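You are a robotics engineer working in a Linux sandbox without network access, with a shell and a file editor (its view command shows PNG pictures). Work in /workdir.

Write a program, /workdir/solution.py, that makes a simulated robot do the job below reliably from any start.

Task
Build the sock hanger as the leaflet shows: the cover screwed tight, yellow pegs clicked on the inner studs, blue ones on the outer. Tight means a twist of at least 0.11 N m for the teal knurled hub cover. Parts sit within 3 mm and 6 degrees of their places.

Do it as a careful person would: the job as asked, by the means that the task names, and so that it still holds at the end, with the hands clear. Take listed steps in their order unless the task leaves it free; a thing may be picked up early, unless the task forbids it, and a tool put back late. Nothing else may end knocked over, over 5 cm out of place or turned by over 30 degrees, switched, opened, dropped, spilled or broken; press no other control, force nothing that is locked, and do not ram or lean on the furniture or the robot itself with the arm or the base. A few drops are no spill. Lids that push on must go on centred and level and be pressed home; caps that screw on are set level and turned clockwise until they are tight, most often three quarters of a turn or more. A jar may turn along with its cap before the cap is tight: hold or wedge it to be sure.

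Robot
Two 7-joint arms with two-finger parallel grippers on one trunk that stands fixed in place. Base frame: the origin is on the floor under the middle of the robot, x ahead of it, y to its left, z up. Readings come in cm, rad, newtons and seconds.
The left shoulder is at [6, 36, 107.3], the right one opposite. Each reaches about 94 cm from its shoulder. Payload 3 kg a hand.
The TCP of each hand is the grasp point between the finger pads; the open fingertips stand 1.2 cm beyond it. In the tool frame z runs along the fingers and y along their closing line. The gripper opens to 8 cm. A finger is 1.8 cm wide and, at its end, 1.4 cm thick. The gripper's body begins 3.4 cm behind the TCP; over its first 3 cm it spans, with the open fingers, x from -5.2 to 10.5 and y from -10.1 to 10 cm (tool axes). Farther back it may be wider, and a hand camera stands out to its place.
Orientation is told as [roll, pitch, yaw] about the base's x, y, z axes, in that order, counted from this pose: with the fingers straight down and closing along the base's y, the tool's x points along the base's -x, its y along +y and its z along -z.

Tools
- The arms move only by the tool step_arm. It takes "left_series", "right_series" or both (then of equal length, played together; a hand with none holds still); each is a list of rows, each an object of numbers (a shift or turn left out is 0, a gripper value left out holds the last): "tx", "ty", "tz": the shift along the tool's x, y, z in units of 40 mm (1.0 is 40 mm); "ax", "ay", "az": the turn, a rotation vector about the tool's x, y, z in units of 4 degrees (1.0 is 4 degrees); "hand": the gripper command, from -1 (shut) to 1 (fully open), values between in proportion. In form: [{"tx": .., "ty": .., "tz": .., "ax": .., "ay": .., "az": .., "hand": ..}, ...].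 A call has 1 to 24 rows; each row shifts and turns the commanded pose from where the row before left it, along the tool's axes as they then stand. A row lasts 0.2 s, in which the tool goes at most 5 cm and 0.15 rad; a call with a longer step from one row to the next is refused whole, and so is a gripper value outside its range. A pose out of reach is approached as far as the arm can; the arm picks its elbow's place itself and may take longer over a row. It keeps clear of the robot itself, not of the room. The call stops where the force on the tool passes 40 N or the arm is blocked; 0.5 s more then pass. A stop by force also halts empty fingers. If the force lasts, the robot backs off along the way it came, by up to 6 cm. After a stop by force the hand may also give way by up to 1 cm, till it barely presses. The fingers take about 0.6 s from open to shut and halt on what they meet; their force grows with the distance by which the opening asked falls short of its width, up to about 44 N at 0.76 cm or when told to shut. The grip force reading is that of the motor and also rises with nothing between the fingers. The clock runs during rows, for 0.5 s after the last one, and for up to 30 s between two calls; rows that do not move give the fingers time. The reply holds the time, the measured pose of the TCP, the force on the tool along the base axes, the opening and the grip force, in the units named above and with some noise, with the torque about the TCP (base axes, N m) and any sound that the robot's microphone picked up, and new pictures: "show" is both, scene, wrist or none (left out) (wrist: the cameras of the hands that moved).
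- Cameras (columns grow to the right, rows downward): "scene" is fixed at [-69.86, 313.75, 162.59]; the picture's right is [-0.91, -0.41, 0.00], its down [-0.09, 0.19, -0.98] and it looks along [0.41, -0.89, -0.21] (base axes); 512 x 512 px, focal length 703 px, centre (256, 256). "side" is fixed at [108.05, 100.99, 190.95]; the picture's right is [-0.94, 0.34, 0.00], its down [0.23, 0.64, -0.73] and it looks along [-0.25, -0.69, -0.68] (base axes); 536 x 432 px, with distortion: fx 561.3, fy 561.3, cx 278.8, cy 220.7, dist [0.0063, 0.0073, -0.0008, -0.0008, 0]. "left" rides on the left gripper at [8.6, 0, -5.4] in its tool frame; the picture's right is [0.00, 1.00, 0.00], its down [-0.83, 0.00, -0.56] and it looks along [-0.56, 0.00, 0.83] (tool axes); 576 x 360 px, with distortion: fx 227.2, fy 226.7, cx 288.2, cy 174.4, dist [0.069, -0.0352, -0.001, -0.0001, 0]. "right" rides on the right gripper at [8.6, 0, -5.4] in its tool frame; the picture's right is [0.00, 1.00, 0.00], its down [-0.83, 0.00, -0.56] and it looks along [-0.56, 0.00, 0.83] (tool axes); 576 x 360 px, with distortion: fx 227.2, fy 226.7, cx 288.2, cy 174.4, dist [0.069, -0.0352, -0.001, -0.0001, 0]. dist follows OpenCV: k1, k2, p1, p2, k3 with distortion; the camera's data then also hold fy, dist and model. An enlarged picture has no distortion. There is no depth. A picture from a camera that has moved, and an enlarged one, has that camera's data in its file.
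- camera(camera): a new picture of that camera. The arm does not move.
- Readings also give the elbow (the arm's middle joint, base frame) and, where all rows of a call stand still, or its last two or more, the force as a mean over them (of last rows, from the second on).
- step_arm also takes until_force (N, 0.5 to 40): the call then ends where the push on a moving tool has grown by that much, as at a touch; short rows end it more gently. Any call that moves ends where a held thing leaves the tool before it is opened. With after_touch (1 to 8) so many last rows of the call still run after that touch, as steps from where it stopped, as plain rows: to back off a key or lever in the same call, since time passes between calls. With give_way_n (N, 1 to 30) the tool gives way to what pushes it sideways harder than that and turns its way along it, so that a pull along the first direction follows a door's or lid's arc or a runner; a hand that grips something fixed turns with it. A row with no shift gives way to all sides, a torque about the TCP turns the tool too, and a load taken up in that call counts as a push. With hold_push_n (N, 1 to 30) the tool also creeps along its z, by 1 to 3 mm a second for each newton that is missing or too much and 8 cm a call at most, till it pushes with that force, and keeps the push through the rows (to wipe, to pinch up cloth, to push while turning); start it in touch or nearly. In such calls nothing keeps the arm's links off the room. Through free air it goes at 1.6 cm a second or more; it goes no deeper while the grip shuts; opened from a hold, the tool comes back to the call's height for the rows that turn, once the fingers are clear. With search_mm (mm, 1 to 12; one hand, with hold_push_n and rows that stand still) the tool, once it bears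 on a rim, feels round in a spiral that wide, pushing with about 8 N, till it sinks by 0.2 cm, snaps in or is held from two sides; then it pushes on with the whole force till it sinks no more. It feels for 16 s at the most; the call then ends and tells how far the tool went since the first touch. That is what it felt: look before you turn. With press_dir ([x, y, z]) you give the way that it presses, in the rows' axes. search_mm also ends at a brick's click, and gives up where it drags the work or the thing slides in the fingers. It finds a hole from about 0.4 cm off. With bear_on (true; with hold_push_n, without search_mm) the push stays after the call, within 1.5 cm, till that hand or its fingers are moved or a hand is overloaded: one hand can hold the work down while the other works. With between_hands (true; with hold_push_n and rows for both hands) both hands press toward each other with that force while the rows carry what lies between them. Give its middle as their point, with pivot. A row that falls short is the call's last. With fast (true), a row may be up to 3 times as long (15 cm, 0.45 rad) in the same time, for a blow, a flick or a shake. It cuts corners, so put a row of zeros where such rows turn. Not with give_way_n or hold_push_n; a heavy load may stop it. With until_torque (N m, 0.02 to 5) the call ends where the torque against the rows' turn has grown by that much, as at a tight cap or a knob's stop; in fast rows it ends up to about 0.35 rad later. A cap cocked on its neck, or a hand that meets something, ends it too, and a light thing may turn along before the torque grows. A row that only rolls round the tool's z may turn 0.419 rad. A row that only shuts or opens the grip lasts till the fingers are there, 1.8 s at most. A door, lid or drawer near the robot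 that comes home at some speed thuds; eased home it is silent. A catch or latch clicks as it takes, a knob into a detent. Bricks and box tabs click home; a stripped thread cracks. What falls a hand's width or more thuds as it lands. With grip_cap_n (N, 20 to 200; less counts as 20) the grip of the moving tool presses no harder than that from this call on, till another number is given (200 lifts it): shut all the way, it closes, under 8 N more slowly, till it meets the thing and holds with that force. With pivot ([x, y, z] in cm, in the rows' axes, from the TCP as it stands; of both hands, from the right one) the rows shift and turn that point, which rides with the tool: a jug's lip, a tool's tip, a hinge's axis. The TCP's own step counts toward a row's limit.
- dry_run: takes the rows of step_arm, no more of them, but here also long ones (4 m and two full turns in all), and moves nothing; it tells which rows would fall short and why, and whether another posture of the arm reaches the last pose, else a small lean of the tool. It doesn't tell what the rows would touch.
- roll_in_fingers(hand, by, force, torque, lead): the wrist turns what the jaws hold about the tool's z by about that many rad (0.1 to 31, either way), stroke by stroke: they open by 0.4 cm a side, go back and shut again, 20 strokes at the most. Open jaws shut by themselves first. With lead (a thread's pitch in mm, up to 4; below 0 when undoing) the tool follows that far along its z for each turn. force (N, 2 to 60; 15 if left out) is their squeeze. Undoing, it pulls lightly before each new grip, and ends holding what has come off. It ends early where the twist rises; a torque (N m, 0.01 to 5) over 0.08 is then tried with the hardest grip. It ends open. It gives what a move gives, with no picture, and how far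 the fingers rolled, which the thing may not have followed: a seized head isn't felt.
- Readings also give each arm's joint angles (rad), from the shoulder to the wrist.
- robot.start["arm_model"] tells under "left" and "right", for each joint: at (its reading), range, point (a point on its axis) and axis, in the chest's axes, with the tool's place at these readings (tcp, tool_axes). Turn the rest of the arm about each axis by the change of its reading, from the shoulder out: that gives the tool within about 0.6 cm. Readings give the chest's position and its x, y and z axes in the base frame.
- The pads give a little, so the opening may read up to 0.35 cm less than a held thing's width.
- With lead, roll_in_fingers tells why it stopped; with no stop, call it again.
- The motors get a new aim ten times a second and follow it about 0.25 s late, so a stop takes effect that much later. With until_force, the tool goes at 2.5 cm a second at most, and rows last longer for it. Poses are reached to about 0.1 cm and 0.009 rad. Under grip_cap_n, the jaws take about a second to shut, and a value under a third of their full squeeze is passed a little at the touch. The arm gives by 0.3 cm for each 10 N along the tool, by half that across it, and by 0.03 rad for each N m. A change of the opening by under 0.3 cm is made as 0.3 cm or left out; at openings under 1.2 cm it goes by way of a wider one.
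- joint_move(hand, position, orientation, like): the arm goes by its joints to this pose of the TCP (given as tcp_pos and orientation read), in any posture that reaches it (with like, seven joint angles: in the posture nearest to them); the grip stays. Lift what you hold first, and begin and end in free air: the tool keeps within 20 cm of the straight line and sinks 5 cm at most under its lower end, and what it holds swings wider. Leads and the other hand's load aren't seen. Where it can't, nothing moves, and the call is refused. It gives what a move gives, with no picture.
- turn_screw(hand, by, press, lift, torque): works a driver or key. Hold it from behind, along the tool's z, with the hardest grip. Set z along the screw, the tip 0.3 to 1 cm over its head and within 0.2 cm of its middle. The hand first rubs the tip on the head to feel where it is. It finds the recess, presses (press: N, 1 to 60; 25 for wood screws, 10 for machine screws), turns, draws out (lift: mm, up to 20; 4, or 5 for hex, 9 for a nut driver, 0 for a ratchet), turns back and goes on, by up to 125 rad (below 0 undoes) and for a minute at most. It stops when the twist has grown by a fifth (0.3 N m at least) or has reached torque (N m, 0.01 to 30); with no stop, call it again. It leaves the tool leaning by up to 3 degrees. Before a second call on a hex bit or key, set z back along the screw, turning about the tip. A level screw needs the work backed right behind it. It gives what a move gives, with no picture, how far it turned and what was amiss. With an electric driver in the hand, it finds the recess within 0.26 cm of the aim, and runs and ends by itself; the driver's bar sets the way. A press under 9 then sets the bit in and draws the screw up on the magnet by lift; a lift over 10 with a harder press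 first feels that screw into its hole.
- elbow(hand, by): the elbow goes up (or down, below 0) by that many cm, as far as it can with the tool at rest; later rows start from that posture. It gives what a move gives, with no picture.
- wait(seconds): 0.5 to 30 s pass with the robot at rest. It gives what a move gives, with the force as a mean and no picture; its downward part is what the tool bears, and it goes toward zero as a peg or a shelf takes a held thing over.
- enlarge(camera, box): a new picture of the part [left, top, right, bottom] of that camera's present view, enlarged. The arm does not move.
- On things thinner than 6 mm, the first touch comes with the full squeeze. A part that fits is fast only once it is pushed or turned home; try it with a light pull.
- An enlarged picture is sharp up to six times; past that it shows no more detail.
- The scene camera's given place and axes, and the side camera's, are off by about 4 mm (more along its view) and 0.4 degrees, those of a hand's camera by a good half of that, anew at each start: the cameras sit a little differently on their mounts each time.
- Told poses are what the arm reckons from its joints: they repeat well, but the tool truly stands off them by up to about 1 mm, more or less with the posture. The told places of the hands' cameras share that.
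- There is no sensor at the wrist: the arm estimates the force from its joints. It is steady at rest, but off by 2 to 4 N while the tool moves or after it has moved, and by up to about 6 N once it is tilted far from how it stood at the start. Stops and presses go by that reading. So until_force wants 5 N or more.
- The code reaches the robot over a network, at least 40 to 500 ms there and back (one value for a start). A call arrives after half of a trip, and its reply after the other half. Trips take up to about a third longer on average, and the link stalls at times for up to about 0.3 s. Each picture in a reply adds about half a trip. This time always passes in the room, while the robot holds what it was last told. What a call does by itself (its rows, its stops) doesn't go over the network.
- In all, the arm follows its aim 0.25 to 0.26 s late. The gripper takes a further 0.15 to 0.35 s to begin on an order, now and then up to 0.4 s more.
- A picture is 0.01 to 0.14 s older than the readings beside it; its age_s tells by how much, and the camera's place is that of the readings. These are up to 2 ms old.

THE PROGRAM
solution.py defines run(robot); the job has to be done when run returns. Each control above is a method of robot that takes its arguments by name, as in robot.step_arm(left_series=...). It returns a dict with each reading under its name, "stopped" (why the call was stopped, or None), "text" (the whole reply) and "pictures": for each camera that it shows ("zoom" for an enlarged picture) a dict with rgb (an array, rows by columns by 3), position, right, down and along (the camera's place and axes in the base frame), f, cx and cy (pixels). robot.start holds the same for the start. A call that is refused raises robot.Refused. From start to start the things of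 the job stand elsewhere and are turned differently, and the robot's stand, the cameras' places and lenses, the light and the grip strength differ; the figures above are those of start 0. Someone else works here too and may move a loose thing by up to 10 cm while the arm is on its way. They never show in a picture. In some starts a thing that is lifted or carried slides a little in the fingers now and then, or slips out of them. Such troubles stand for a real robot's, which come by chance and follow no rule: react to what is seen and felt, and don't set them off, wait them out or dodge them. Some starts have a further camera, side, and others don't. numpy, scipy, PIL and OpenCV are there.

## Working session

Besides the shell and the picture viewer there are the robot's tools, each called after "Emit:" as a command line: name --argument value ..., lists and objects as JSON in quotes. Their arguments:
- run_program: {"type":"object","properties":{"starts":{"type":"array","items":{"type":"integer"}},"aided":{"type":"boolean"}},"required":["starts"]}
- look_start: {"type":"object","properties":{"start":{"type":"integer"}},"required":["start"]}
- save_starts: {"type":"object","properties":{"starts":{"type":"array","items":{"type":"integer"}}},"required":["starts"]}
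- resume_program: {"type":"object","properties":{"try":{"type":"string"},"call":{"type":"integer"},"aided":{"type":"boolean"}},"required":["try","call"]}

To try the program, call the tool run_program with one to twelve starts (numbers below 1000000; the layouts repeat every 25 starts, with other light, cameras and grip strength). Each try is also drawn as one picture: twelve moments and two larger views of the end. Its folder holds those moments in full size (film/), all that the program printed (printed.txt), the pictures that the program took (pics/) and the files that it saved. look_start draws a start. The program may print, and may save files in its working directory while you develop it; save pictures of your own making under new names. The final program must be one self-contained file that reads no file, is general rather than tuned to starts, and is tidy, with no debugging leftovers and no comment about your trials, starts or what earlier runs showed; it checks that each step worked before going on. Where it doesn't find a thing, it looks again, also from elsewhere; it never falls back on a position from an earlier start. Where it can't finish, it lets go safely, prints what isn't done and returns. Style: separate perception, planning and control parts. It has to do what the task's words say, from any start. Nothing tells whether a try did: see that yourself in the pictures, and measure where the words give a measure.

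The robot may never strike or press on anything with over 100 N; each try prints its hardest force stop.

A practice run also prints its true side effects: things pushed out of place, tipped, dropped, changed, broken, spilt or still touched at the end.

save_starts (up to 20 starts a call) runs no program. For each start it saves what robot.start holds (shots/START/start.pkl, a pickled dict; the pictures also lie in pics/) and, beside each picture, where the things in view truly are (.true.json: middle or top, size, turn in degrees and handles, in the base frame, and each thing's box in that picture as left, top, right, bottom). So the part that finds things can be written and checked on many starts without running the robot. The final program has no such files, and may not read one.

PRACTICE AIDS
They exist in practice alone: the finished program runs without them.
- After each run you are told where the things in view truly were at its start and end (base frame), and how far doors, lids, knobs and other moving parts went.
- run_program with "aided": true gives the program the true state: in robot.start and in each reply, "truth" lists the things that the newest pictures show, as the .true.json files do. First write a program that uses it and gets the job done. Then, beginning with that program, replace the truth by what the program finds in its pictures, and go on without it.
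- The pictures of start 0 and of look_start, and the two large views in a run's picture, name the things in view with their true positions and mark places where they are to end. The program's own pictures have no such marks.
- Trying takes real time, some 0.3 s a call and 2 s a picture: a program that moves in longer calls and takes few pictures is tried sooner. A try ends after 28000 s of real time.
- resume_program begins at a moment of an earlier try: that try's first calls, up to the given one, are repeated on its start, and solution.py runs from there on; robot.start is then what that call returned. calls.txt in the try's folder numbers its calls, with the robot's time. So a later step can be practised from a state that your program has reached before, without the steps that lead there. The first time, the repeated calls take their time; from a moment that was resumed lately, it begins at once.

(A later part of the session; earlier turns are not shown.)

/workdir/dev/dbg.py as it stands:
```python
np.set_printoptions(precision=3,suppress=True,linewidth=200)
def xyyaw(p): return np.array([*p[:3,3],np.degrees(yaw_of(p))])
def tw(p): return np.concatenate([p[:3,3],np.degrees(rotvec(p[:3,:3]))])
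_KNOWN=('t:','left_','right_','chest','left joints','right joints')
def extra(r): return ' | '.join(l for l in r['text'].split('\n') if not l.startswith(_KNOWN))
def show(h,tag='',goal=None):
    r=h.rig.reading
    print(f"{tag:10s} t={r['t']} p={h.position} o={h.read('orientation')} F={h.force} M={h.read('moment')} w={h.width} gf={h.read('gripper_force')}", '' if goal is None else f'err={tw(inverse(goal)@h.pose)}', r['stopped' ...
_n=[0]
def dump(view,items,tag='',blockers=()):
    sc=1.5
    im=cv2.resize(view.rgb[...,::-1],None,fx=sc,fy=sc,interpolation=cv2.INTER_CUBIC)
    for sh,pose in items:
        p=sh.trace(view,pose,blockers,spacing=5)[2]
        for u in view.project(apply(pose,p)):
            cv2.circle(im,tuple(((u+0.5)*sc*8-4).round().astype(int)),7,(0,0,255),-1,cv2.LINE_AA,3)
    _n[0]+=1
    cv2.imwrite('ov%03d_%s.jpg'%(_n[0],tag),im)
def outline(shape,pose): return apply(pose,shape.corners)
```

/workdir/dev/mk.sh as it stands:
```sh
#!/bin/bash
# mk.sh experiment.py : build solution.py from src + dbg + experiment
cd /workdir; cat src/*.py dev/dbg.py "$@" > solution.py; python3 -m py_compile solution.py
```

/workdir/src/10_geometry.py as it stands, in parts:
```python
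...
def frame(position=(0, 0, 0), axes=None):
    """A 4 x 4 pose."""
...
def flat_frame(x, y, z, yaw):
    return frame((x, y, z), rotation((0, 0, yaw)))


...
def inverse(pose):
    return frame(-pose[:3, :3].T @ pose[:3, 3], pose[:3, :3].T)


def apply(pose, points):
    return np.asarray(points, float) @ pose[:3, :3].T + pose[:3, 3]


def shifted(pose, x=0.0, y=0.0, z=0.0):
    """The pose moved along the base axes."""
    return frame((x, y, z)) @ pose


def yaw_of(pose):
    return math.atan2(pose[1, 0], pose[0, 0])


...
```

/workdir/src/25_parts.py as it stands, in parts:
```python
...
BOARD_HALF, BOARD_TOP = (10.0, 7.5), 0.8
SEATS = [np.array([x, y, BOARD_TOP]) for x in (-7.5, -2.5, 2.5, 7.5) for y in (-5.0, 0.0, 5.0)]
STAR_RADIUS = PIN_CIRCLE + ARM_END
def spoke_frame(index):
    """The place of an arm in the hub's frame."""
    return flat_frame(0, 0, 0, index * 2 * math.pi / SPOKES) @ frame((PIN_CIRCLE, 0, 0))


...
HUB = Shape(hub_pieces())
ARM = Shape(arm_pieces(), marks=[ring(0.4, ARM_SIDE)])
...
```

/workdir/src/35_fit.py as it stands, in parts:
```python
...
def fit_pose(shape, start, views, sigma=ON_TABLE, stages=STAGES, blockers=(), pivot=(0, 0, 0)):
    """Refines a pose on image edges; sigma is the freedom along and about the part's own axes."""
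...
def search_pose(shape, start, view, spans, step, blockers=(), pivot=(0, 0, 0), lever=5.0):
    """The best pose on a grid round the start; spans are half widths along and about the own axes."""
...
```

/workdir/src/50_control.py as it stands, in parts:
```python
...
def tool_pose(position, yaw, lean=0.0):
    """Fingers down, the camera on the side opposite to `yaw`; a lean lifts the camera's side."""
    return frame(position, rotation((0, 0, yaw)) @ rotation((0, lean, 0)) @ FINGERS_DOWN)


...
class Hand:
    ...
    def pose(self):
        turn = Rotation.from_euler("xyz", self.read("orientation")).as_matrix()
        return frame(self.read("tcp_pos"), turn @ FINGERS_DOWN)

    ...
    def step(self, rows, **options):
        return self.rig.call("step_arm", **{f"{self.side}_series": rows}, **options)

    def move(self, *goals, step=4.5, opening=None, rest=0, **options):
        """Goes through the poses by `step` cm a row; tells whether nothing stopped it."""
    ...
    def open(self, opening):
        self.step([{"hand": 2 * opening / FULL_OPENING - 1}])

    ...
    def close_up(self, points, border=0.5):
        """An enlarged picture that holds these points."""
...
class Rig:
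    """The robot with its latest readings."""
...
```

Emit:
run_program --starts '[0,1,2]' --aided true

```text
start 0: the program ran to its end; ended at 47 s after 47 calls; force stops 0; side effects: none; picture: runs/007_start0/film.png
truly, at the start (base frame, cm): teal hanger hub middle [77.4, 3.6, 75.3], turned -72.0 degrees; white hanger arm middle [62.2, 22.3, 75.1], turned -91.0 degrees; white hanger arm middle [66.2, 24.1, 75.1], turned -82.0 degrees; white hanger arm middle [71.2, 25.5, 75.1], turned -82.0 degrees; white hanger arm middle [75.8, 24.6, 75.1], turned -97.0 degrees; white hanger arm middle [91.2, 29.2, 75.1], turned -103.0 degrees; white hanger arm middle [84.0, 30.8, 75.1], turned -79.0 degrees; teal knurled hub cover middle [59.2, -28.6, 75.0], turned -84.0 degrees; yellow hanger peg middle [70.8, -27.6, 78.0], turned -62.0 degrees; yellow hanger peg middle [82.7, -38.3, 78.0], turned -62.0 degrees; yellow hanger peg middle [75.5, -36.4, 78.0], turned -62.0 degrees; yellow hanger peg middle [78.0, -29.5, 78.0], turned -62.0 degrees; yellow hanger peg middle [82.8, -26.9, 78.0], turned -62.0 degrees; yellow hanger peg middle [85.2, -31.3, 78.0], turned -62.0 degrees; blue hanger peg middle [73.1, -32.0, 78.0], turned -62.0 degrees; blue hanger peg middle [77.8, -40.9, 78.0], turned -62.0 degrees
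truly, at the end (base frame, cm): teal hanger hub middle [77.4, 3.6, 75.3], turned -72.0 degrees; white hanger arm middle [62.2, 22.3, 75.1], turned -91.0 degrees; white hanger arm middle [66.2, 24.1, 75.1], turned -82.0 degrees; white hanger arm middle [71.2, 25.5, 75.1], turned -82.0 degrees; white hanger arm middle [75.8, 24.6, 75.1], turned -97.0 degrees; white hanger arm middle [91.2, 29.2, 75.1], turned -103.0 degrees; white hanger arm middle [84.0, 30.8, 75.1], turned -79.0 degrees; teal knurled hub cover middle [59.2, -28.6, 75.0], turned -84.0 degrees; yellow hanger peg middle [70.8, -27.6, 78.0], turned -62.0 degrees; yellow hanger peg middle [82.7, -38.3, 78.0], turned -62.0 degrees; yellow hanger peg middle [75.5, -36.4, 78.0], turned -62.0 degrees; yellow hanger peg middle [78.0, -29.5, 78.0], turned -62.0 degrees; yellow hanger peg middle [82.8, -26.9, 78.0], turned -62.0 degrees; yellow hanger peg middle [85.2, -31.3, 78.0], turned -62.0 degrees; blue hanger peg middle [73.1, -32.0, 78.0], turned -62.0 degrees; blue hanger peg middle [77.8, -40.9, 78.0], turned -62.0 degrees
627, 0.089, 1.674, -0.072, 0.845, 0.532]
[0.24 0.   0.  ] [-0.    0.01  0.01] [0.0, 0.0, 0.002] [0.412, 0.628, 0.089, 1.67, -0.07, 0.846, 0.532]
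[0.21 0.   0.  ] [0.03 0.   0.02] [0.0, 0.0, 0.002] [0.412, 0.628, 0.089, 1.67, -0.07, 0.845, 0.532]
[0.18 0.   0.  ] [-0.04 -0.06  0.03] [0.0, 0.0, 0.002] [0.414, 0.627, 0.089, 1.674, -0.072, 0.845, 0.532]
[0.15 0.   0.  ] [ 0.   -0.05  0.03] [0.0, 0.0, 0.0] [0.414, 0.627, 0.089, 1.672, -0.072, 0.845, 0.532]
[0.12 0.   0.  ] [ 0.03 -0.05  0.03] [0.0, 0.0, 0.0] [0.414, 0.627, 0.089, 1.672, -0.07, 0.845, 0.532]
[0.09 0.   0.  ] [ 0.06 -0.05  0.03] [0.0, 0.0, 0.002] [0.414, 0.627, 0.089, 1.672, -0.072, 0.845, 0.532]
[0.06 0.   0.  ] [-0.03 -0.1   0.03] [0.0, 0.0, 0.0] [0.414, 0.625, 0.089, 1.676, -0.072, 0.843, 0.534]
z
[ 0.06  0.   -0.3 ] [-0.02 -0.12  0.04] [0.0, 0.0, 0.0] [0.414, 0.63, 0.089, 1.676, -0.072, 0.838, 0.534]
[ 0.06  0.   -0.6 ] [-0.02 -0.1  -0.03] [0.0, 0.0, 0.002] [0.415, 0.637, 0.089, 1.676, -0.072, 0.833, 0.536]
[ 0.06  0.   -0.9 ] [-0.07 -0.03  0.05] [0.0, 0.0, 0.0] [0.414, 0.637, 0.087, 1.681, -0.072, 0.827, 0.534]
[ 0.06  0.   -1.2 ] [-0.03 -0.02  0.05] [0.0, 0.0, 0.0] [0.414, 0.642, 0.087, 1.679, -0.073, 0.822, 0.534]
[ 0.06  0.   -1.5 ] [-0.04 -0.04  0.01] [0.0, 0.0, 0.002] [0.415, 0.649, 0.087, 1.679, -0.073, 0.817, 0.536]
[ 0.06  0.   -1.8 ] [-0.03 -0.05  0.01] [0.0, 0.0, 0.0] [0.415, 0.654, 0.087, 1.679, -0.073, 0.812, 0.536]
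[ 0.06  0.   -2.1 ] [-0.04 -0.04  0.03] [0.0, 0.0, 0.002] [0.415, 0.66, 0.086, 1.679, -0.073, 0.806, 0.536]
[ 0.06  0.   -2.4 ] [-0.05 -0.06 -0.02] [0.0, 0.0, 0.002] [0.415, 0.665, 0.086, 1.679, -0.075, 0.801, 0.536]
[ 0.06  0.   -2.1 ] [-0.05 -0.04 -0.01] [0.0, 0.0, 0.0] [0.415, 0.66, 0.086, 1.679, -0.073, 0.806, 0.536]
[ 0.06  0.   -1.8 ] [-0.04 -0.04  0.02] [0.0, 0.0, 0.0] [0.415, 0.654, 0.087, 1.679, -0.073, 0.812, 0.536]
[ 0.06  0.   -1.5 ] [-0.03 -0.06  0.05] [0.0, 0.0, 0.0] [0.415, 0.649, 0.087, 1.679, -0.073, 0.817, 0.536]
[ 0.06  0.   -1.2 ] [-0.06 -0.07 -0.  ] [0.0, 0.0, 0.0] [0.415, 0.644, 0.087, 1.679, -0.073, 0.822, 0.536]
rest
[ 0.06  0.   -1.5 ] [-0.04 -0.06 -0.02] [0.0, 0.0, 0.002] [0.415, 0.649, 0.087, 1.677, -0.073, 0.817, 0.536]
[ 0.06  0.   -1.8 ] [-0.03 -0.09  0.05] [0.0, 0.0, 0.0] [0.415, 0.654, 0.087, 1.677, -0.073, 0.813, 0.536]
[ 0.06  0.   -2.1 ] [-0.03 -0.07  0.05] [0.0, 0.0, 0.0] [0.415, 0.66, 0.086, 1.677, -0.073, 0.808, 0.536]
[ 0.06  0.   -2.4 ] [-0.02 -0.09  0.01] [0.0, 0.0, 0.002] [0.415, 0.665, 0.086, 1.677, -0.075, 0.803, 0.536]
end

start 1: the program ran to its end; ended at 60 s after 47 calls; force stops 0; side effects: none; picture: runs/007_start1/film.png
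truly, at the start (base frame, cm): teal hanger hub middle [73.0, 1.2, 75.3], turned -71.0 degrees; white hanger arm middle [58.4, 32.1, 75.1], turned -90.0 degrees; white hanger arm middle [66.9, 30.6, 75.1], turned -86.0 degrees; white hanger arm middle [70.9, 32.2, 75.1], turned -89.0 degrees; white hanger arm middle [74.7, 26.9, 75.1], turned -92.0 degrees; white hanger arm middle [79.7, 31.7, 75.1], turned -97.0 degrees; white hanger arm middle [88.4, 17.4, 75.1], turned -76.0 degrees; teal knurled hub cover middle [60.8, -23.4, 75.0], turned -73.0 degrees; yellow hanger peg middle [74.5, -11.9, 78.0], turned -90.0 degrees; yellow hanger peg middle [79.9, -27.0, 78.0], turned -90.0 degrees; yellow hanger peg middle [74.4, -21.9, 78.0], turned -90.0 degrees; yellow hanger peg middle [79.9, -17.0, 78.0], turned -90.0 degrees; yellow hanger peg middle [85.4, -17.0, 78.0], turned -90.0 degrees; yellow hanger peg middle [85.4, -22.0, 78.0], turned -90.0 degrees; blue hanger peg middle [74.4, -16.9, 78.0], turned -90.0 degrees; blue hanger peg middle [74.4, -26.9, 78.0], turned -90.0 degrees
truly, at the end (base frame, cm): teal hanger hub middle [73.0, 1.2, 75.3], turned -71.0 degrees; white hanger arm middle [58.4, 32.1, 75.1], turned -90.0 degrees; white hanger arm middle [66.9, 30.6, 75.1], turned -86.0 degrees; white hanger arm middle [70.9, 32.2, 75.1], turned -89.0 degrees; white hanger arm middle [74.7, 26.9, 75.1], turned -92.0 degrees; white hanger arm middle [79.7, 31.7, 75.1], turned -97.0 degrees; white hanger arm middle [88.4, 17.4, 75.1], turned -76.0 degrees; teal knurled hub cover middle [60.8, -23.4, 75.0], turned -73.0 degrees; yellow hanger peg middle [74.5, -11.9, 78.0], turned -90.0 degrees; yellow hanger peg middle [79.9, -27.0, 78.0], turned -90.0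 degrees; yellow hanger peg middle [74.4, -21.9, 78.0], turned -90.0 degrees; yellow hanger peg middle [79.9, -17.0, 78.0], turned -90.0 degrees; yellow hanger peg middle [85.4, -17.0, 78.0], turned -90.0 degrees; yellow hanger peg middle [85.4, -22.0, 78.0], turned -90.0 degrees; blue hanger peg middle [74.4, -16.9, 78.0], turned -90.0 degrees; blue hanger peg middle [74.4, -26.9, 78.0], turned -90.0 degrees
-0.02] [0.0, 0.0, 0.0] [0.396, 0.63, 0.106, 1.67, -0.086, 0.846, 0.538]
[0.24 0.   0.  ] [ 0.02  0.04 -0.02] [0.0, 0.0, 0.0] [0.396, 0.63, 0.106, 1.67, -0.086, 0.845, 0.538]
[0.21 0.   0.  ] [ 0.05  0.04 -0.02] [0.0, 0.0, 0.0] [0.396, 0.63, 0.106, 1.67, -0.086, 0.845, 0.538]
[0.18 0.   0.  ] [-0.03  0.07  0.  ] [0.0, -0.002, 0.0] [0.396, 0.628, 0.106, 1.674, -0.086, 0.843, 0.539]
[0.15 0.   0.  ] [ 0.01  0.06 -0.01] [0.0, 0.0, 0.0] [0.396, 0.628, 0.106, 1.674, -0.086, 0.843, 0.539]
[0.12 0.   0.  ] [ 0.04  0.07 -0.01] [0.0, 0.0, 0.0] [0.396, 0.628, 0.106, 1.674, -0.086, 0.843, 0.539]
[0.09 0.   0.  ] [ 0.07  0.06 -0.01] [0.0, 0.0, 0.0] [0.396, 0.628, 0.106, 1.674, -0.086, 0.843, 0.539]
[0.06 0.   0.  ] [0.   0.06 0.  ] [0.0, -0.002, 0.0] [0.396, 0.625, 0.106, 1.679, -0.086, 0.841, 0.539]
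z
[ 0.06  0.   -0.3 ] [0.01 0.07 0.  ] [0.0, 0.0, 0.0] [0.396, 0.63, 0.106, 1.679, -0.086, 0.838, 0.539]
[ 0.06  0.   -0.6 ] [-0.01  0.08  0.01] [0.0, 0.0, 0.0] [0.396, 0.635, 0.106, 1.679, -0.086, 0.831, 0.539]
[ 0.06  0.   -0.9 ] [ 0.02  0.09 -0.  ] [0.0, 0.0, 0.0] [0.396, 0.639, 0.105, 1.679, -0.086, 0.826, 0.541]
[ 0.06  0.   -1.2 ] [ 0.01  0.09 -0.04] [0.0, -0.002, 0.0] [0.398, 0.646, 0.105, 1.679, -0.087, 0.82, 0.541]
[ 0.06  0.   -1.5 ] [0.01 0.08 0.04] [0.0, 0.0, 0.0] [0.398, 0.649, 0.105, 1.679, -0.087, 0.817, 0.541]
[ 0.06  0.   -1.8 ] [ 0.02  0.08 -0.01] [0.0, 0.0, 0.0] [0.398, 0.656, 0.105, 1.679, -0.087, 0.812, 0.541]
[ 0.06  0.   -2.1 ] [ 0.02  0.06 -0.02] [0.0, 0.0, 0.0] [0.398, 0.66, 0.103, 1.679, -0.089, 0.806, 0.541]
[ 0.06  0.   -2.4 ] [0.03 0.09 0.02] [0.0, 0.0, 0.0] [0.398, 0.665, 0.103, 1.679, -0.089, 0.801, 0.541]
[ 0.06  0.   -2.1 ] [0.05 0.08 0.02] [0.0, -0.002, 0.0] [0.398, 0.66, 0.103, 1.679, -0.089, 0.806, 0.541]
[ 0.06  0.   -1.8 ] [ 0.03  0.09 -0.01] [0.0, 0.0, 0.0] [0.398, 0.656, 0.103, 1.679, -0.087, 0.812, 0.541]
[ 0.06  0.   -1.5 ] [0.05 0.1  0.  ] [0.0, 0.0, 0.0] [0.398, 0.651, 0.105, 1.679, -0.087, 0.817, 0.541]
[ 0.06  0.   -1.2 ] [ 0.06  0.1  -0.01] [0.0, 0.0, 0.0] [0.398, 0.646, 0.105, 1.679, -0.087, 0.822, 0.539]
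rest
[ 0.06  0.   -1.5 ] [0.05 0.09 0.  ] [0.0, 0.0, 0.0] [0.398, 0.651, 0.105, 1.679, -0.087, 0.817, 0.541]
[ 0.06  0.   -1.8 ] [0.03 0.08 0.  ] [0.0, 0.0, 0.0] [0.398, 0.654, 0.103, 1.679, -0.087, 0.812, 0.541]
[ 0.06  0.   -2.1 ] [ 0.04  0.1  -0.03] [0.0, 0.0, 0.0] [0.398, 0.661, 0.103, 1.679, -0.089, 0.806, 0.541]
[ 0.06  0.   -2.4 ] [0.04 0.08 0.04] [0.0, 0.0, 0.0] [0.398, 0.665, 0.103, 1.677, -0.089, 0.803, 0.541]
end

start 2: the program ran to its end; ended at 45 s after 47 calls; force stops 0; side effects: none; picture: runs/007_start2/film.png
truly, at the start (base frame, cm): teal hanger hub middle [70.1, -2.1, 75.3], turned -113.0 degrees; white hanger arm middle [62.2, 31.3, 75.1], turned -90.0 degrees; white hanger arm middle [60.4, 15.6, 75.1], turned -86.0 degrees; white hanger arm middle [71.9, 24.0, 75.1], turned -87.0 degrees; white hanger arm middle [76.5, 27.8, 75.1], turned -84.0 degrees; white hanger arm middle [91.4, 22.4, 75.1], turned -75.0 degrees; white hanger arm middle [80.9, 21.8, 75.1], turned -86.0 degrees; teal knurled hub cover middle [61.8, -22.5, 75.0], turned -67.0 degrees; yellow hanger peg middle [73.6, -24.4, 78.0], turned -90.0 degrees; yellow hanger peg middle [79.0, -39.5, 78.0], turned -90.0 degrees; yellow hanger peg middle [73.5, -34.4, 78.0], turned -90.0 degrees; yellow hanger peg middle [79.1, -29.5, 78.0], turned -90.0 degrees; yellow hanger peg middle [84.6, -29.5, 78.0], turned -90.0 degrees; yellow hanger peg middle [84.5, -34.5, 78.0], turned -90.0 degrees; blue hanger peg middle [73.6, -29.4, 78.0], turned -90.0 degrees; blue hanger peg middle [73.5, -39.4, 78.0], turned -90.0 degrees
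truly, at the end (base frame, cm): teal hanger hub middle [70.1, -2.1, 75.3], turned -113.0 degrees; white hanger arm middle [62.2, 31.3, 75.1], turned -90.0 degrees; white hanger arm middle [60.4, 15.6, 75.1], turned -86.0 degrees; white hanger arm middle [71.9, 24.0, 75.1], turned -87.0 degrees; white hanger arm middle [76.5, 27.8, 75.1], turned -84.0 degrees; white hanger arm middle [91.4, 22.4, 75.1], turned -75.0 degrees; white hanger arm middle [80.9, 21.8, 75.1], turned -86.0 degrees; teal knurled hub cover middle [61.8, -22.5, 75.0], turned -67.0 degrees; yellow hanger peg middle [73.6, -24.4, 78.0], turned -90.0 degrees; yellow hanger peg middle [79.0, -39.5, 78.0], turned -90.0 degrees; yellow hanger peg middle [73.5, -34.4, 78.0], turned -90.0 degrees; yellow hanger peg middle [79.1, -29.5, 78.0], turned -90.0 degrees; yellow hanger peg middle [84.6, -29.5, 78.0], turned -90.0 degrees; yellow hanger peg middle [84.5, -34.5, 78.0], turned -90.0 degrees; blue hanger peg middle [73.6, -29.4, 78.0], turned -90.0 degrees; blue hanger peg middle [73.5, -39.4, 78.0], turned -90.0 degrees
.077, 0.846, 0.532]
[0.24 0.   0.  ] [-0.02  0.07  0.01] [0.0, 0.0, -0.002] [0.401, 0.628, 0.099, 1.672, -0.077, 0.846, 0.532]
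[0.21 0.   0.  ] [0.01 0.07 0.01] [0.0, 0.0, -0.002] [0.401, 0.628, 0.099, 1.672, -0.077, 0.846, 0.532]
[0.18 0.   0.  ] [0.04 0.07 0.01] [0.0, 0.0, -0.002] [0.401, 0.628, 0.099, 1.672, -0.077, 0.846, 0.532]
[0.15 0.   0.  ] [-0.01  0.    0.04] [0.0, 0.0, -0.002] [0.403, 0.627, 0.099, 1.674, -0.077, 0.845, 0.534]
[0.12 0.   0.  ] [0.02 0.01 0.03] [0.0, 0.0, -0.002] [0.403, 0.627, 0.099, 1.674, -0.077, 0.845, 0.534]
[0.09 0.   0.  ] [0.05 0.01 0.03] [0.0, 0.0, -0.002] [0.403, 0.627, 0.099, 1.674, -0.077, 0.845, 0.534]
[0.06 0.   0.  ] [-0.02 -0.02  0.02] [0.0, 0.0, -0.002] [0.403, 0.625, 0.099, 1.677, -0.079, 0.843, 0.536]
z
[ 0.06  0.   -0.3 ] [-0.02 -0.02  0.02] [0.0, 0.0, -0.002] [0.403, 0.63, 0.099, 1.677, -0.079, 0.838, 0.536]
[ 0.06  0.   -0.6 ] [-0.05  0.    0.03] [0.0, 0.0, -0.002] [0.403, 0.635, 0.099, 1.677, -0.079, 0.833, 0.536]
[ 0.06  0.   -0.9 ] [-0.03  0.   -0.  ] [0.0, 0.0, -0.002] [0.405, 0.641, 0.098, 1.677, -0.079, 0.827, 0.536]
[ 0.06  0.   -1.2 ] [ 0.01 -0.02  0.04] [0.0, 0.0, -0.002] [0.405, 0.646, 0.098, 1.677, -0.08, 0.824, 0.536]
[ 0.06  0.   -1.5 ] [-0.01  0.    0.01] [0.0, 0.0, -0.002] [0.405, 0.649, 0.098, 1.679, -0.08, 0.817, 0.536]
[ 0.06  0.   -1.8 ] [0.   0.04 0.  ] [0.0, 0.0, -0.002] [0.405, 0.654, 0.096, 1.679, -0.08, 0.813, 0.536]
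[ 0.06  0.   -2.1 ] [-0.01  0.02 -0.06] [0.0, 0.001, -0.002] [0.405, 0.661, 0.096, 1.677, -0.082, 0.808, 0.538]
[ 0.06  0.   -2.4 ] [0.   0.01 0.02] [0.0, 0.0, -0.002] [0.405, 0.665, 0.096, 1.677, -0.082, 0.803, 0.538]
[ 0.06  0.   -2.1 ] [0.01 0.02 0.06] [0.0, 0.0, -0.002] [0.405, 0.66, 0.096, 1.679, -0.082, 0.808, 0.538]
[ 0.06  0.   -1.8 ] [-0.02  0.03 -0.02] [0.0, 0.0, -0.002] [0.405, 0.654, 0.096, 1.679, -0.08, 0.812, 0.536]
[ 0.06  0.   -1.5 ] [ 0.01  0.01 -0.01] [0.0, 0.0, -0.002] [0.405, 0.651, 0.098, 1.677, -0.08, 0.817, 0.536]
[ 0.06  0.   -1.2 ] [0.   0.03 0.03] [0.0, 0.0, -0.002] [0.405, 0.644, 0.098, 1.679, -0.08, 0.824, 0.536]
rest
[ 0.06  0.   -1.5 ] [0.01 0.02 0.02] [0.0, 0.0, -0.002] [0.405, 0.651, 0.098, 1.679, -0.08, 0.817, 0.536]
[ 0.06  0.   -1.8 ] [-0.01  0.02  0.01] [0.0, 0.0, -0.002] [0.405, 0.654, 0.096, 1.677, -0.08, 0.813, 0.536]
[ 0.06  0.   -2.1 ] [-0.02  0.02  0.04] [0.0, 0.0, -0.002] [0.405, 0.66, 0.096, 1.679, -0.08, 0.808, 0.536]
[ 0.06  0.   -2.4 ] [0.01 0.02 0.02] [0.0, 0.0, -0.002] [0.405, 0.665, 0.096, 1.677, -0.082, 0.803, 0.538]
end
```

```bash
cd /workdir; ls -ld --time-style=full-iso runs/* | tail -3; D=$(ls -d runs/* | tail -3| head -1); cut -c1-260 $D/printed.txt; tail -1 $D/calls.txt
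```

```text
drwxr-xr-x 4 agent agent 4096 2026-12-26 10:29:18.580768369 +0000 runs/007_start0
drwxr-xr-x 4 agent agent 4096 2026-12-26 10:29:32.028768785 +0000 runs/007_start1
drwxr-xr-x 4 agent agent 4096 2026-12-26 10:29:21.376768455 +0000 runs/007_start2
y
[0.   0.03 0.  ] [ 0.01 -0.08  0.02] [0.0, 0.0, 0.002] [0.414, 0.623, 0.089, 1.679, -0.072, 0.841, 0.534]
[0.   0.06 0.  ] [ 0.01 -0.11  0.02] [0.0, 0.0, 0.002] [0.414, 0.623, 0.089, 1.679, -0.072, 0.841, 0.534]
[0.   0.09 0.  ] [-0.06 -0.05  0.02] [0.0, 0.0, 0.002] [0.412, 0.621, 0.089, 1.682, -0.07, 0.84, 0.532]
[0.   0.12 0.  ] [-0.05 -0.09  0.01] [0.0, 0.0, 0.0] [0.412, 0.621, 0.089, 1.682, -0.07, 0.84, 0.532]
[0.   0.15 0.  ] [-0.05 -0.12  0.01] [0.0, 0.0, 0.002] [0.412, 0.621, 0.089, 1.682, -0.07, 0.84, 0.532]
[0.   0.18 0.  ] [-0.03 -0.07  0.01] [0.0, 0.0, 0.002] [0.412, 0.621, 0.089, 1.684, -0.07, 0.84, 0.532]
[0.   0.21 0.  ] [-0.03 -0.13  0.  ] [0.0, 0.0, 0.0] [0.412, 0.621, 0.089, 1.684, -0.07, 0.84, 0.532]
[0.   0.24 0.  ] [ 0.02 -0.01  0.01] [0.0, 0.0, 0.002] [0.41, 0.62, 0.089, 1.684, -0.07, 0.84, 0.529]
[0.   0.21 0.  ] [0.02 0.01 0.02] [0.0, 0.0, 0.002] [0.41, 0.62, 0.089, 1.684, -0.07, 0.84, 0.531]
[0.   0.18 0.  ] [-0.05 -0.11  0.01] [0.0, 0.0, 0.0] [0.412, 0.621, 0.089, 1.684, -0.07, 0.84, 0.532]
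[0.   0.15 0.  ] [-0.05 -0.07  0.  ] [0.0, 0.0, 0.002] [0.412, 0.621, 0.089, 1.684, -0.07, 0.84, 0.532]
[0.   0.12 0.  ] [-0.05 -0.04  0.  ] [0.0, 0.0, 0.002] [0.412, 0.621, 0.089, 1.684, -0.07, 0.84, 0.532]
[0.   0.09 0.  ] [ 0.02 -0.08  0.03] [0.0, 0.0, 0.0] [0.414, 0.623, 0.089, 1.679, -0.07, 0.841, 0.534]
[0.   0.06 0.  ] [ 0.01 -0.04  0.02] [0.0, 0.0, 0.0] [0.412, 0.623, 0.089, 1.681, -0.07, 0.841, 0.532]
[0.   0.03 0.  ] [ 0.02 -0.01  0.03] [0.0, 0.0, 0.002] [0.412, 0.623, 0.089, 1.681, -0.07, 0.841, 0.532]
[0. 0. 0.] [0.01 0.02 0.02] [0.0, 0.0, 0.0] [0.412, 0.623, 0.089, 1.681, -0.07, 0.841, 0.532]
x
[0.03 0.   0.  ] [ 0.01 -0.11  0.02] [0.0, 0.0, 0.002] [0.414, 0.625, 0.089, 1.676, -0.072, 0.843, 0.534]
[0.06 0.   0.  ] [-0.03 -0.1   0.01] [0.0, 0.0, 0.002] [0.414, 0.625, 0.089, 1.676, -0.072, 0.843, 0.534]
[0.09 0.   0.  ] [-0.06 -0.1   0.02] [0.0, 0.0, 0.002] [0.414, 0.625, 0.089, 1.676, -0.072, 0.843, 0.534]
[0.12 0.   0.  ] [ 0.01 -0.04  0.02] [0.0, 0.0, 0.0] [0.412, 0.627, 0.089, 1.672, -0.07, 0.845, 0.532]
[0.15 0.   0.  ] [-0.03 -0.05  0.02] [0.0, 0.0, 0.0] [0.414, 0.627, 0.089, 1.674, -0.072, 0.845, 0.532]
[0.18 0.   0.  ] [-0.05 -0.04  0.02] [0.0, 0.0, 0.0] [0.414, 0.627, 0.089, 1.674, -0.072, 0.845, 0.532]
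[0.21 0.   0.  ] [-0.08 -0.04  0.02] [0.0, 0.0, 0.002] [0.414, 0.627, 0.089, 1.674, -0.072, 0.845, 0.532]
[0.24 0.   0.  ] [-0.    0.01  0.01] [0.0, 0.0, 0.002] [0.412, 0.628, 0.089, 1.67, -0.07, 0.846, 0.532]
[0.21 0.   0.  ] [0.03 0.   0.02] [0.0, 0.0, 0.002] [0.412, 0.628, 0.089, 1.67, -0.07, 0.845, 0.532]
[0.18 0.   0.  ] [-0.04 -0.06  0.03] [0.0, 0.0, 0.002] [0.414, 0.627, 0.089, 1.674, -0.072, 0.845, 0.532]
[0.15 0.   0.  ] [ 0.   -0.05  0.03] [0.0, 0.0, 0.0] [0.414, 0.627, 0.089, 1.672, -0.072, 0.845, 0.532]
[0.12 0.   0.  ] [ 0.03 -0.05  0.03] [0.0, 0.0, 0.0] [0.414, 0.627, 0.089, 1.672, -0.07, 0.845, 0.532]
[0.09 0.   0.  ] [ 0.06 -0.05  0.03] [0.0, 0.0, 0.002] [0.414, 0.627, 0.089, 1.672, -0.072, 0.845, 0.532]
[0.06 0.   0.  ] [-0.03 -0.1   0.03] [0.0, 0.0, 0.0] [0.414, 0.625, 0.089, 1.676, -0.072, 0.843, 0.534]
z
[ 0.06  0.   -0.3 ] [-0.02 -0.12  0.04] [0.0, 0.0, 0.0] [0.414, 0.63, 0.089, 1.676, -0.072, 0.838, 0.534]
[ 0.06  0.   -0.6 ] [-0.02 -0.1  -0.03] [0.0, 0.0, 0.002] [0.415, 0.637, 0.089, 1.676, -0.072, 0.833, 0.536]
[ 0.06  0.   -0.9 ] [-0.07 -0.03  0.05] [0.0, 0.0, 0.0] [0.414, 0.637, 0.087, 1.681, -0.072, 0.827, 0.534]
[ 0.06  0.   -1.2 ] [-0.03 -0.02  0.05] [0.0, 0.0, 0.0] [0.414, 0.642, 0.087, 1.679, -0.073, 0.822, 0.534]
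[ 0.06  0.   -1.5 ] [-0.04 -0.04  0.01] [0.0, 0.0, 0.002] [0.415, 0.649, 0.087, 1.679, -0.073, 0.817, 0.536]
[ 0.06  0.   -1.8 ] [-0.03 -0.05  0.01] [0.0, 0.0, 0.0] [0.415, 0.654, 0.087, 1.679, -0.073, 0.812, 0.536]
[ 0.06  0.   -2.1 ] [-0.04 -0.04  0.03] [0.0, 0.0, 0.002] [0.415, 0.66, 0.086, 1.679, -0.073, 0.806, 0.536]
[ 0.06  0.   -2.4 ] [-0.05 -0.06 -0.02] [0.0, 0.0, 0.002] [0.415, 0.665, 0.086, 1.679, -0.075, 0.801, 0.536]
[ 0.06  0.   -2.1 ] [-0.05 -0.04 -0.01] [0.0, 0.0, 0.0] [0.415, 0.66, 0.086, 1.679, -0.073, 0.806, 0.536]
[ 0.06  0.   -1.8 ] [-0.04 -0.04  0.02] [0.0, 0.0, 0.0] [0.415, 0.654, 0.087, 1.679, -0.073, 0.812, 0.536]
[ 0.06  0.   -1.5 ] [-0.03 -0.06  0.05] [0.0, 0.0, 0.0] [0.415, 0.649, 0.087, 1.679, -0.073, 0.817, 0.536]
[ 0.06  0.   -1.2 ] [-0.06 -0.07 -0.  ] [0.0, 0.0, 0.0] [0.415, 0.644, 0.087, 1.679, -0.073, 0.822, 0.536]
rest
[ 0.06  0.   -1.5 ] [-0.04 -0.06 -0.02] [0.0, 0.0, 0.002] [0.415, 0.649, 0.087, 1.677, -0.073, 0.817, 0.536]
[ 0.06  0.   -1.8 ] [-0.03 -0.09  0.05] [0.0, 0.0, 0.0] [0.415, 0.654, 0.087, 1.677, -0.073, 0.813, 0.536]
[ 0.06  0.   -2.1 ] [-0.03 -0.07  0.05] [0.0, 0.0, 0.0] [0.415, 0.66, 0.086, 1.677, -0.073, 0.808, 0.536]
[ 0.06  0.   -2.4 ] [-0.02 -0.09  0.01] [0.0, 0.0, 0.002] [0.415, 0.665, 0.086, 1.677, -0.075, 0.803, 0.536]
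end
47 47.1 s step_arm
```

```bash
cd /workdir
sed -i 's/for y in (-5.0, 0.0, 5.0)/for y in (-5.5, 0.0, 5.5)/' src/25_parts.py
cat >> dev/dbg.py <<'EOF'
_log=open('log.txt','w')
_print=print
def print(*a,**k):
    k['flush']=True; _print(*a,file=_log,**k)
def dev_rig(robot):
    s=robot.start
    s.setdefault('arm_model',{'left':{'point':[[6,36,0]]},'right':{'point':[[6,-36,0]]}})
    s.setdefault('pictures',{})
    for side in ('left','right'):
        if side not in s['pictures']: s['pictures'][side]=robot.camera(camera=side)['pictures'][side]
    return Rig(robot)
def rig0(robot):
    rig=dev_rig(robot)
    rig.left.mount=np.array([-0.119,-0.12,-0.13,-0.002,0.001,0.001]); rig.right.mount=np.array([-0.207,0.22,-0.204,-0.002,0,0])
    return rig
def settle(h,g,point=(0,0,0),tol=0.04,n=4):
    for i in range(n):
        e=apply(h.pose,point)-apply(g,point)
        if np.hypot(*e[:2])<tol and abs(e[2])<0.1: break
        h.move(shifted(h.pose,*(-e*0.8)))
    return apply(h.pose,point)-apply(g,point),i
EOF
cat > dev/e3.py <<'EOF'
def pick_arm(L,arm,g=3.7):
    yaw=yaw_of(arm)
    L.move(tool_pose(apply(arm,(g,0,8)),yaw),opening=2.6)
    v=L.close_up(outline(ARM,arm))
    p=search_pose(ARM,arm,v,(0.6,0.6,0,0,0,0.06),0.1,pivot=(6,0,0))
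    f=fit_pose(ARM,p,[v],pivot=(6,0,0)); print('arm',xyyaw(f.pose),f.support,f.count); dump(v,[(ARM,f.pose)],'arm')
    arm=f.pose; G=tool_pose(apply(arm,(g,0,1.55)),yaw_of(arm))
    L.move(shifted(G,z=1.5),G,step=2); show(L,'at',G)
    L.open(0); show(L,'shut',G); held=inverse(G)@arm
    L.move(shifted(G,z=4),step=2)
    return held
def look(L,held,hub):
    v=L.close_up(np.vstack([outline(HUB,hub),apply(L.pose@held,[(3,0,1)])]),0)
    f=fit_pose(ARM,v.tool@held,[v],(0.5,0.05,0.2,0.01,0.05,0.02),pivot=(3.7,0,0.8))
    h=fit_pose(HUB,hub,[v],(1,1,0.2,0,0,0.2),blockers=[(ARM,f.pose)])
    print('held change',tw(inverse(v.tool@held)@f.pose),f.support,f.count,'hub',xyyaw(h.pose),h.support,h.count)
    dump(v,[(ARM,f.pose),(HUB,h.pose)],'ins')
    return inverse(v.tool)@f.pose,h.pose
def run(robot):
    rig=rig0(robot); L,R=rig.left,rig.right
    hub=flat_frame(65.52,1.93,73.84,math.radians(-44.17))
    held=pick_arm(L,flat_frame(62.25,28.15,73.84,-1.59))
    def goal(z,dx=0,dy=0): return hub@spoke_frame(5)@frame((dx,dy,z))@inverse(held)
    L.move(goal(4),goal(1.5))
    held,hub=look(L,held,hub)
    for dx,dy in ((0,0),(0.1,0),(0,0.12),(-0.18,0),(0,-0.2),(0,0)):
        print('--',dx,dy)
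        L.move(goal(1.05,dx,dy)); print(settle(L,goal(1.05,dx,dy),held[:3,3]))
        p=L.pose
        for dz in (-0.35,-0.35,-0.35,-0.3):
            L.step([dict(tz=-dz/4),{},{}]); show(L,'push',goal(0))
        L.step([dict(tz=-0.1)]*4); show(L,'up',goal(0))
        L.move(goal(1.5))
        held,hub=look(L,held,hub)
EOF
dev/mk.sh dev/e3.py
```

```text
(no output)
```

Emit:
resume_program --try "006_start0" --call 37

```text
start 0: the program ran to its end; ended at 131 s after 65 calls; force stops 0; side effects: octo arm0 is still touched; picture: runs/008_start0/film.png
truly, at the start (base frame, cm): teal hanger hub middle [77.4, 3.6, 75.3], turned -72.0 degrees; white hanger arm middle [62.2, 22.3, 75.1], turned -91.0 degrees; white hanger arm middle [66.2, 24.1, 75.1], turned -82.0 degrees; white hanger arm middle [71.2, 25.5, 75.1], turned -82.0 degrees; white hanger arm middle [75.8, 24.6, 75.1], turned -97.0 degrees; white hanger arm middle [91.2, 29.2, 75.1], turned -103.0 degrees; white hanger arm middle [84.0, 30.8, 75.1], turned -79.0 degrees; teal knurled hub cover middle [59.2, -28.6, 75.0], turned -84.0 degrees; yellow hanger peg middle [70.8, -27.6, 78.0], turned -62.0 degrees; yellow hanger peg middle [82.7, -38.3, 78.0], turned -62.0 degrees; yellow hanger peg middle [75.5, -36.4, 78.0], turned -62.0 degrees; yellow hanger peg middle [78.0, -29.5, 78.0], turned -62.0 degrees; yellow hanger peg middle [82.8, -26.9, 78.0], turned -62.0 degrees; yellow hanger peg middle [85.2, -31.3, 78.0], turned -62.0 degrees; blue hanger peg middle [73.1, -32.0, 78.0], turned -62.0 degrees; blue hanger peg middle [77.8, -40.9, 78.0], turned -62.0 degrees
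truly, at the end (base frame, cm): teal hanger hub middle [70.1, 0.6, 75.3], turned -104.0 degrees; white hanger arm middle [63.3, -7.0, 76.4], turned -104.0 degrees; white hanger arm middle [66.2, 24.1, 75.1], turned -82.0 degrees; white hanger arm middle [71.2, 25.5, 75.1], turned -82.0 degrees; white hanger arm middle [75.8, 24.6, 75.1], turned -97.0 degrees; white hanger arm middle [91.2, 29.2, 75.1], turned -103.0 degrees; white hanger arm middle [84.0, 30.8, 75.1], turned -79.0 degrees; teal knurled hub cover middle [59.2, -28.6, 75.0], turned -84.0 degrees; yellow hanger peg middle [70.8, -27.6, 78.0], turned -62.0 degrees; yellow hanger peg middle [82.7, -38.3, 78.0], turned -62.0 degrees; yellow hanger peg middle [75.5, -36.4, 78.0], turned -62.0 degrees; yellow hanger peg middle [78.0, -29.5, 78.0], turned -62.0 degrees; yellow hanger peg middle [82.8, -26.9, 78.0], turned -62.0 degrees; yellow hanger peg middle [85.2, -31.3, 78.0], turned -62.0 degrees; blue hanger peg middle [73.1, -32.0, 78.0], turned -62.0 degrees; blue hanger peg middle [77.8, -40.9, 78.0], turned -62.0 degrees
```

```bash
cd /workdir; D=$(ls -d runs/* | tail -1); ls $D; cut -c1-260 $D/log.txt; tail -1 $D/calls.txt
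```

```text
calls.txt
film
film.png
log.txt
ov001_arm.jpg
ov002_ins.jpg
ov003_ins.jpg
ov004_ins.jpg
ov005_ins.jpg
ov006_ins.jpg
ov007_ins.jpg
ov008_ins.jpg
pics
printed.txt
solution.py
arm [ 62.236  28.196  73.842 -91.162] 0.8415693640708923 281
at         t=65.6 p=[62.2  24.46 75.47] o=[0.0, 0.0, -1.588] F=[-1.9 -0.2  0.1] M=[-0.04, -0.17, 0.02] w=2.55 gf=0.0 err=[-0.036  0.04  -0.078  0.     0.    -0.177]  
shut       t=67.1 p=[62.17 24.46 75.44] o=[0.0, 0.0, -1.588] F=[-2.1 -0.3  0. ] M=[-0.04, -0.19, 0.03] w=1.3 gf=43.6 err=[-0.037  0.01  -0.048  0.     0.    -0.177]  
held change [-0.168  0.     0.012 -0.013  0.069  0.061] 0.9266319274902344 132 hub [ 65.543   1.909  73.823 -44.176] 0.8719472289085388 893
-- 0 0
(array([-0.028,  0.014, -0.051]), 3)
push       t=76.6 p=[63.85 -4.85 76.31] o=[0.005, 0.005, -1.819] F=[-1.5  0.5  4.3] M=[0.25, 0.04, -0.08] w=1.3 gf=43.8 err=[-0.004  0.018 -0.944 -0.273  0.356 -0.015]  
push       t=77.9 p=[63.88 -4.85 76.18] o=[0.009, 0.01, -1.819] F=[-2.5  0.2  8.2] M=[0.44, -0.1, -0.13] w=1.3 gf=44.2 err=[ 0.003  0.047 -0.814 -0.502  0.642 -0.013]  
push       t=79.2 p=[63.89 -4.88 75.99] o=[0.009, 0.012, -1.819] F=[-2.6  0.1  9.9] M=[0.58, -0.12, -0.04] w=1.3 gf=43.9 err=[-0.023  0.064 -0.624 -0.502  0.757 -0.013]  
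push       t=80.5 p=[63.92 -4.92 75.98] o=[0.011, 0.01, -1.817] F=[-4.9  1.7 16.5] M=[0.58, -0.07, -0.02] w=1.3 gf=44.0 err=[-0.054  0.103 -0.614 -0.616  0.643 -0.127]  
up         t=81.9 p=[63.81 -4.78 76.65] o=[-0.002, 0.001, -1.82] F=[-2.2 -0.4 -2.1] M=[0.02, -0.09, -0.16] w=1.3 gf=44.1 err=[ 0.053 -0.038 -1.284  0.128  0.126  0.041]  
held change [-0.001  0.023  0.224 -0.011  2.128 -0.225] 1.0 117 hub [ 65.504   1.905  73.847 -44.171] 0.8732151389122009 925
-- 0.1 0
(array([ 0.012, -0.022,  0.073]), 0)
push       t=85.5 p=[63.79 -4.94 76.22] o=[0.009, -0.035, -1.82] F=[-0.8 -0.1  3.2] M=[0.29, -0.02, -0.07] w=1.3 gf=44.0 err=[-0.176  0.026 -0.906 -0.484  0.19   0.272]  
push       t=86.8 p=[63.85 -4.99 76.19] o=[0.012, -0.033, -1.815] F=[-2.6  1.4  9.7] M=[0.29, -0.13, -0.03] w=1.3 gf=43.5 err=[-0.209  0.096 -0.874 -0.666  0.306 -0.013]  
push       t=88.1 p=[63.86 -4.99 76.1 ] o=[0.014, -0.028, -1.813] F=[-2.8  2.  14.3] M=[0.57, -0.24, -0.01] w=1.3 gf=44.1 err=[-0.203  0.106 -0.784 -0.784  0.594 -0.125]  
push       t=89.4 p=[63.92 -5.04 76.01] o=[0.014, -0.03, -1.813] F=[-3.   3.3 18.4] M=[0.5, -0.1, 0.02] w=1.31 gf=43.6 err=[-0.234  0.176 -0.693 -0.784  0.479 -0.126]  
up         t=90.9 p=[63.73 -4.86 76.61] o=[0.007, -0.044, -1.819] F=[-0.9  0.6 -2.2] M=[-0.11, -0.17, -0.17] w=1.31 gf=43.8 err=[-0.128 -0.051 -1.298 -0.37  -0.325  0.213]  
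held change [-0.025 -0.014  0.144  0.007  1.37   0.139] 0.9902008175849915 115 hub [ 65.589   1.865  73.818 -43.968] 0.8798435926437378 946
-- 0 0.12
(array([ 0.027,  0.023, -0.092]), 2)
push       t=96.2 p=[64.16 -4.93 76.15] o=[0.0, -0.056, -1.808] F=[-0.8  2.2  4.7] M=[-0.01, 0.06, -0.03] w=1.31 gf=43.9 err=[-0.09   0.261 -0.92  -0.008  0.358 -0.351]  
push       t=97.5 p=[64.17 -4.97 76.12] o=[0.002, -0.049, -1.808] F=[-2.9  3.5  9.8] M=[0.24, -0.04, -0.03] w=1.31 gf=43.7 err=[-0.125  0.28  -0.888 -0.121  0.759 -0.35 ]  
push       t=98.9 p=[64.19 -5.   76.05] o=[0.004, -0.046, -1.808] F=[-4.3  2.3 14.9] M=[0.43, -0.16, 0.0] w=1.31 gf=44.0 err=[-0.144  0.307 -0.816 -0.235  0.932 -0.349]  
push       t=100.2 p=[64.22 -5.05 76.02] o=[0.005, -0.052, -1.808] F=[-5.9  2.4 17.9] M=[0.3, -0.04, -0.02] w=1.31 gf=43.4 err=[-0.184  0.348 -0.784 -0.294  0.588 -0.349]  
up         t=101.7 p=[64.05 -4.87 76.49] o=[0.0, -0.061, -1.808] F=[-2.1  0.1 -2.8] M=[0.09, -0.18, -0.22] w=1.31 gf=44.2 err=[-0.079  0.14  -1.261 -0.009  0.071 -0.351]  
held change [-0.027  0.011  0.114 -0.005  1.206 -0.1  ] 0.9826086759567261 115 hub [ 65.662   1.807  73.833 -43.736] 0.875610888004303 958
-- -0.18 0
(array([-0.018, -0.029,  0.025]), 1)
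push       t=106.0 p=[64.07 -4.66 75.91] o=[-0.003, -0.085, -1.808] F=[-1.9 -0.4  0.7] M=[0.03, -0.19, 0.06] w=1.31 gf=44.3 err=[ 0.184  0.002 -0.719  0.186 -0.097 -0.019]  
push       t=107.2 p=[64.04 -4.72 75.66] o=[-0.003, -0.091, -1.81] F=[-1.9  0.4  2.6] M=[-0.21, -0.04, -0.02] w=1.31 gf=43.9 err=[ 0.14  -0.013 -0.465  0.196 -0.441  0.095]  
push       t=108.5 p=[64.1  -4.73 75.42] o=[-0.002, -0.096, -1.81] F=[-1.6 -0.2  5.5] M=[-0.24, 0.02, 0.02] w=1.31 gf=44.3 err=[ 0.164  0.048 -0.226  0.139 -0.728  0.095]  
push       t=109.8 p=[64.12 -4.81 75.36] o=[0.0, -0.096, -1.81] F=[-1.9  1.6 10.6] M=[-0.25, 0.1, 0.02] w=1.31 gf=44.3 err=[ 0.097  0.086 -0.16   0.025 -0.728  0.094]  
up         t=111.3 p=[64.02 -4.62 76.51] o=[-0.004, -0.085, -1.81] F=[-1.9 -0.6 -2.4] M=[-0.02, -0.34, -0.12] w=1.31 gf=43.4 err=[ 0.161 -0.056 -1.32   0.253 -0.097  0.095]  
held change [-0.038  0.01  -0.047 -0.005 -0.076 -0.111] 0.9270203709602356 131 hub [ 65.602   1.86   73.821 -44.637] 0.872955858707428 944
-- 0 -0.2
(array([-0.023,  0.031,  0.019]), 0)
push       t=114.7 p=[63.6  -4.83 76.17] o=[0.005, -0.075, -1.817] F=[-1.3  1.   4.3] M=[0.09, -0.26, -0.05] w=1.31 gf=44.2 err=[-0.111 -0.23  -0.926 -0.289  0.4   -0.293]  
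push       t=116.0 p=[63.69 -4.88 76.13] o=[0.009, -0.068, -1.817] F=[-1.5  2.1 10.1] M=[0.28, -0.29, -0.03] w=1.31 gf=43.7 err=[-0.134 -0.131 -0.883 -0.517  0.802 -0.291]  
push       t=117.3 p=[63.67 -4.94 75.99] o=[0.01, -0.07, -1.817] F=[-2.9  1.8 13.2] M=[0.24, -0.3, -0.01] w=1.31 gf=43.7 err=[-0.185 -0.135 -0.739 -0.574  0.687 -0.291]  
push       t=118.6 p=[63.71 -4.99 75.99] o=[0.012, -0.07, -1.817] F=[-4.3  3.  17.1] M=[0.22, -0.3, 0.0] w=1.31 gf=43.6 err=[-0.224 -0.084 -0.736 -0.689  0.688 -0.29 ]  
up         t=120.1 p=[63.63 -4.78 76.51] o=[0.001, -0.08, -1.817] F=[-1.9  0.1 -2. ] M=[0.01, -0.24, 0.04] w=1.31 gf=43.8 err=[-0.083 -0.214 -1.269 -0.06   0.113 -0.294]  
held change [ 0.024 -0.006  0.118  0.004  1.185  0.059] 0.9777665734291077 113 hub [ 65.642   1.836  73.818 -44.392] 0.8710115551948547 965
-- 0 0
(array([ 0.016, -0.012, -0.078]), 1)
push       t=124.4 p=[63.95 -4.86 75.89] o=[0.0, -0.103, -1.817] F=[-1.6 -0.6 -1.5] M=[0.0, -0.27, 0.09] w=1.31 gf=44.6 err=[-0.087  0.038 -0.688  0.002 -0.02  -0.108]  
push       t=125.7 p=[63.92 -4.89 75.58] o=[0.0, -0.114, -1.819] F=[-0.7  1.6  3.4] M=[-0.35, -0.04, 0.01] w=1.31 gf=43.8 err=[-0.091  0.017 -0.376  0.014 -0.65   0.006]  
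push       t=127.0 p=[63.94 -4.91 75.37] o=[0.002, -0.119, -1.818] F=[-0.7 -0.5  5.1] M=[-0.27, 0.01, 0.01] w=1.31 gf=44.4 err=[-0.084  0.041 -0.166 -0.107 -0.936 -0.052]  
push       t=128.3 p=[63.97 -4.95 75.36] o=[0.003, -0.117, -1.818] F=[-1.   1.5  9.3] M=[-0.29, 0.03, 0.02] w=1.31 gf=44.5 err=[-0.114  0.08  -0.153 -0.164 -0.822 -0.052]  
up         t=129.7 p=[63.96 -4.77 76.44] o=[0.002, -0.108, -1.817] F=[-1.  -0.6 -2. ] M=[-0.03, -0.11, -0.05] w=1.31 gf=43.6 err=[-0.054  0.026 -1.245 -0.113 -0.306 -0.108]  
held change [-0.04   0.006 -0.032 -0.003  0.151 -0.063] 0.9202944040298462 130 hub [ 65.518   1.7    73.824 -44.565] 0.9014080762863159 988
102 130.8 s enlarge
```

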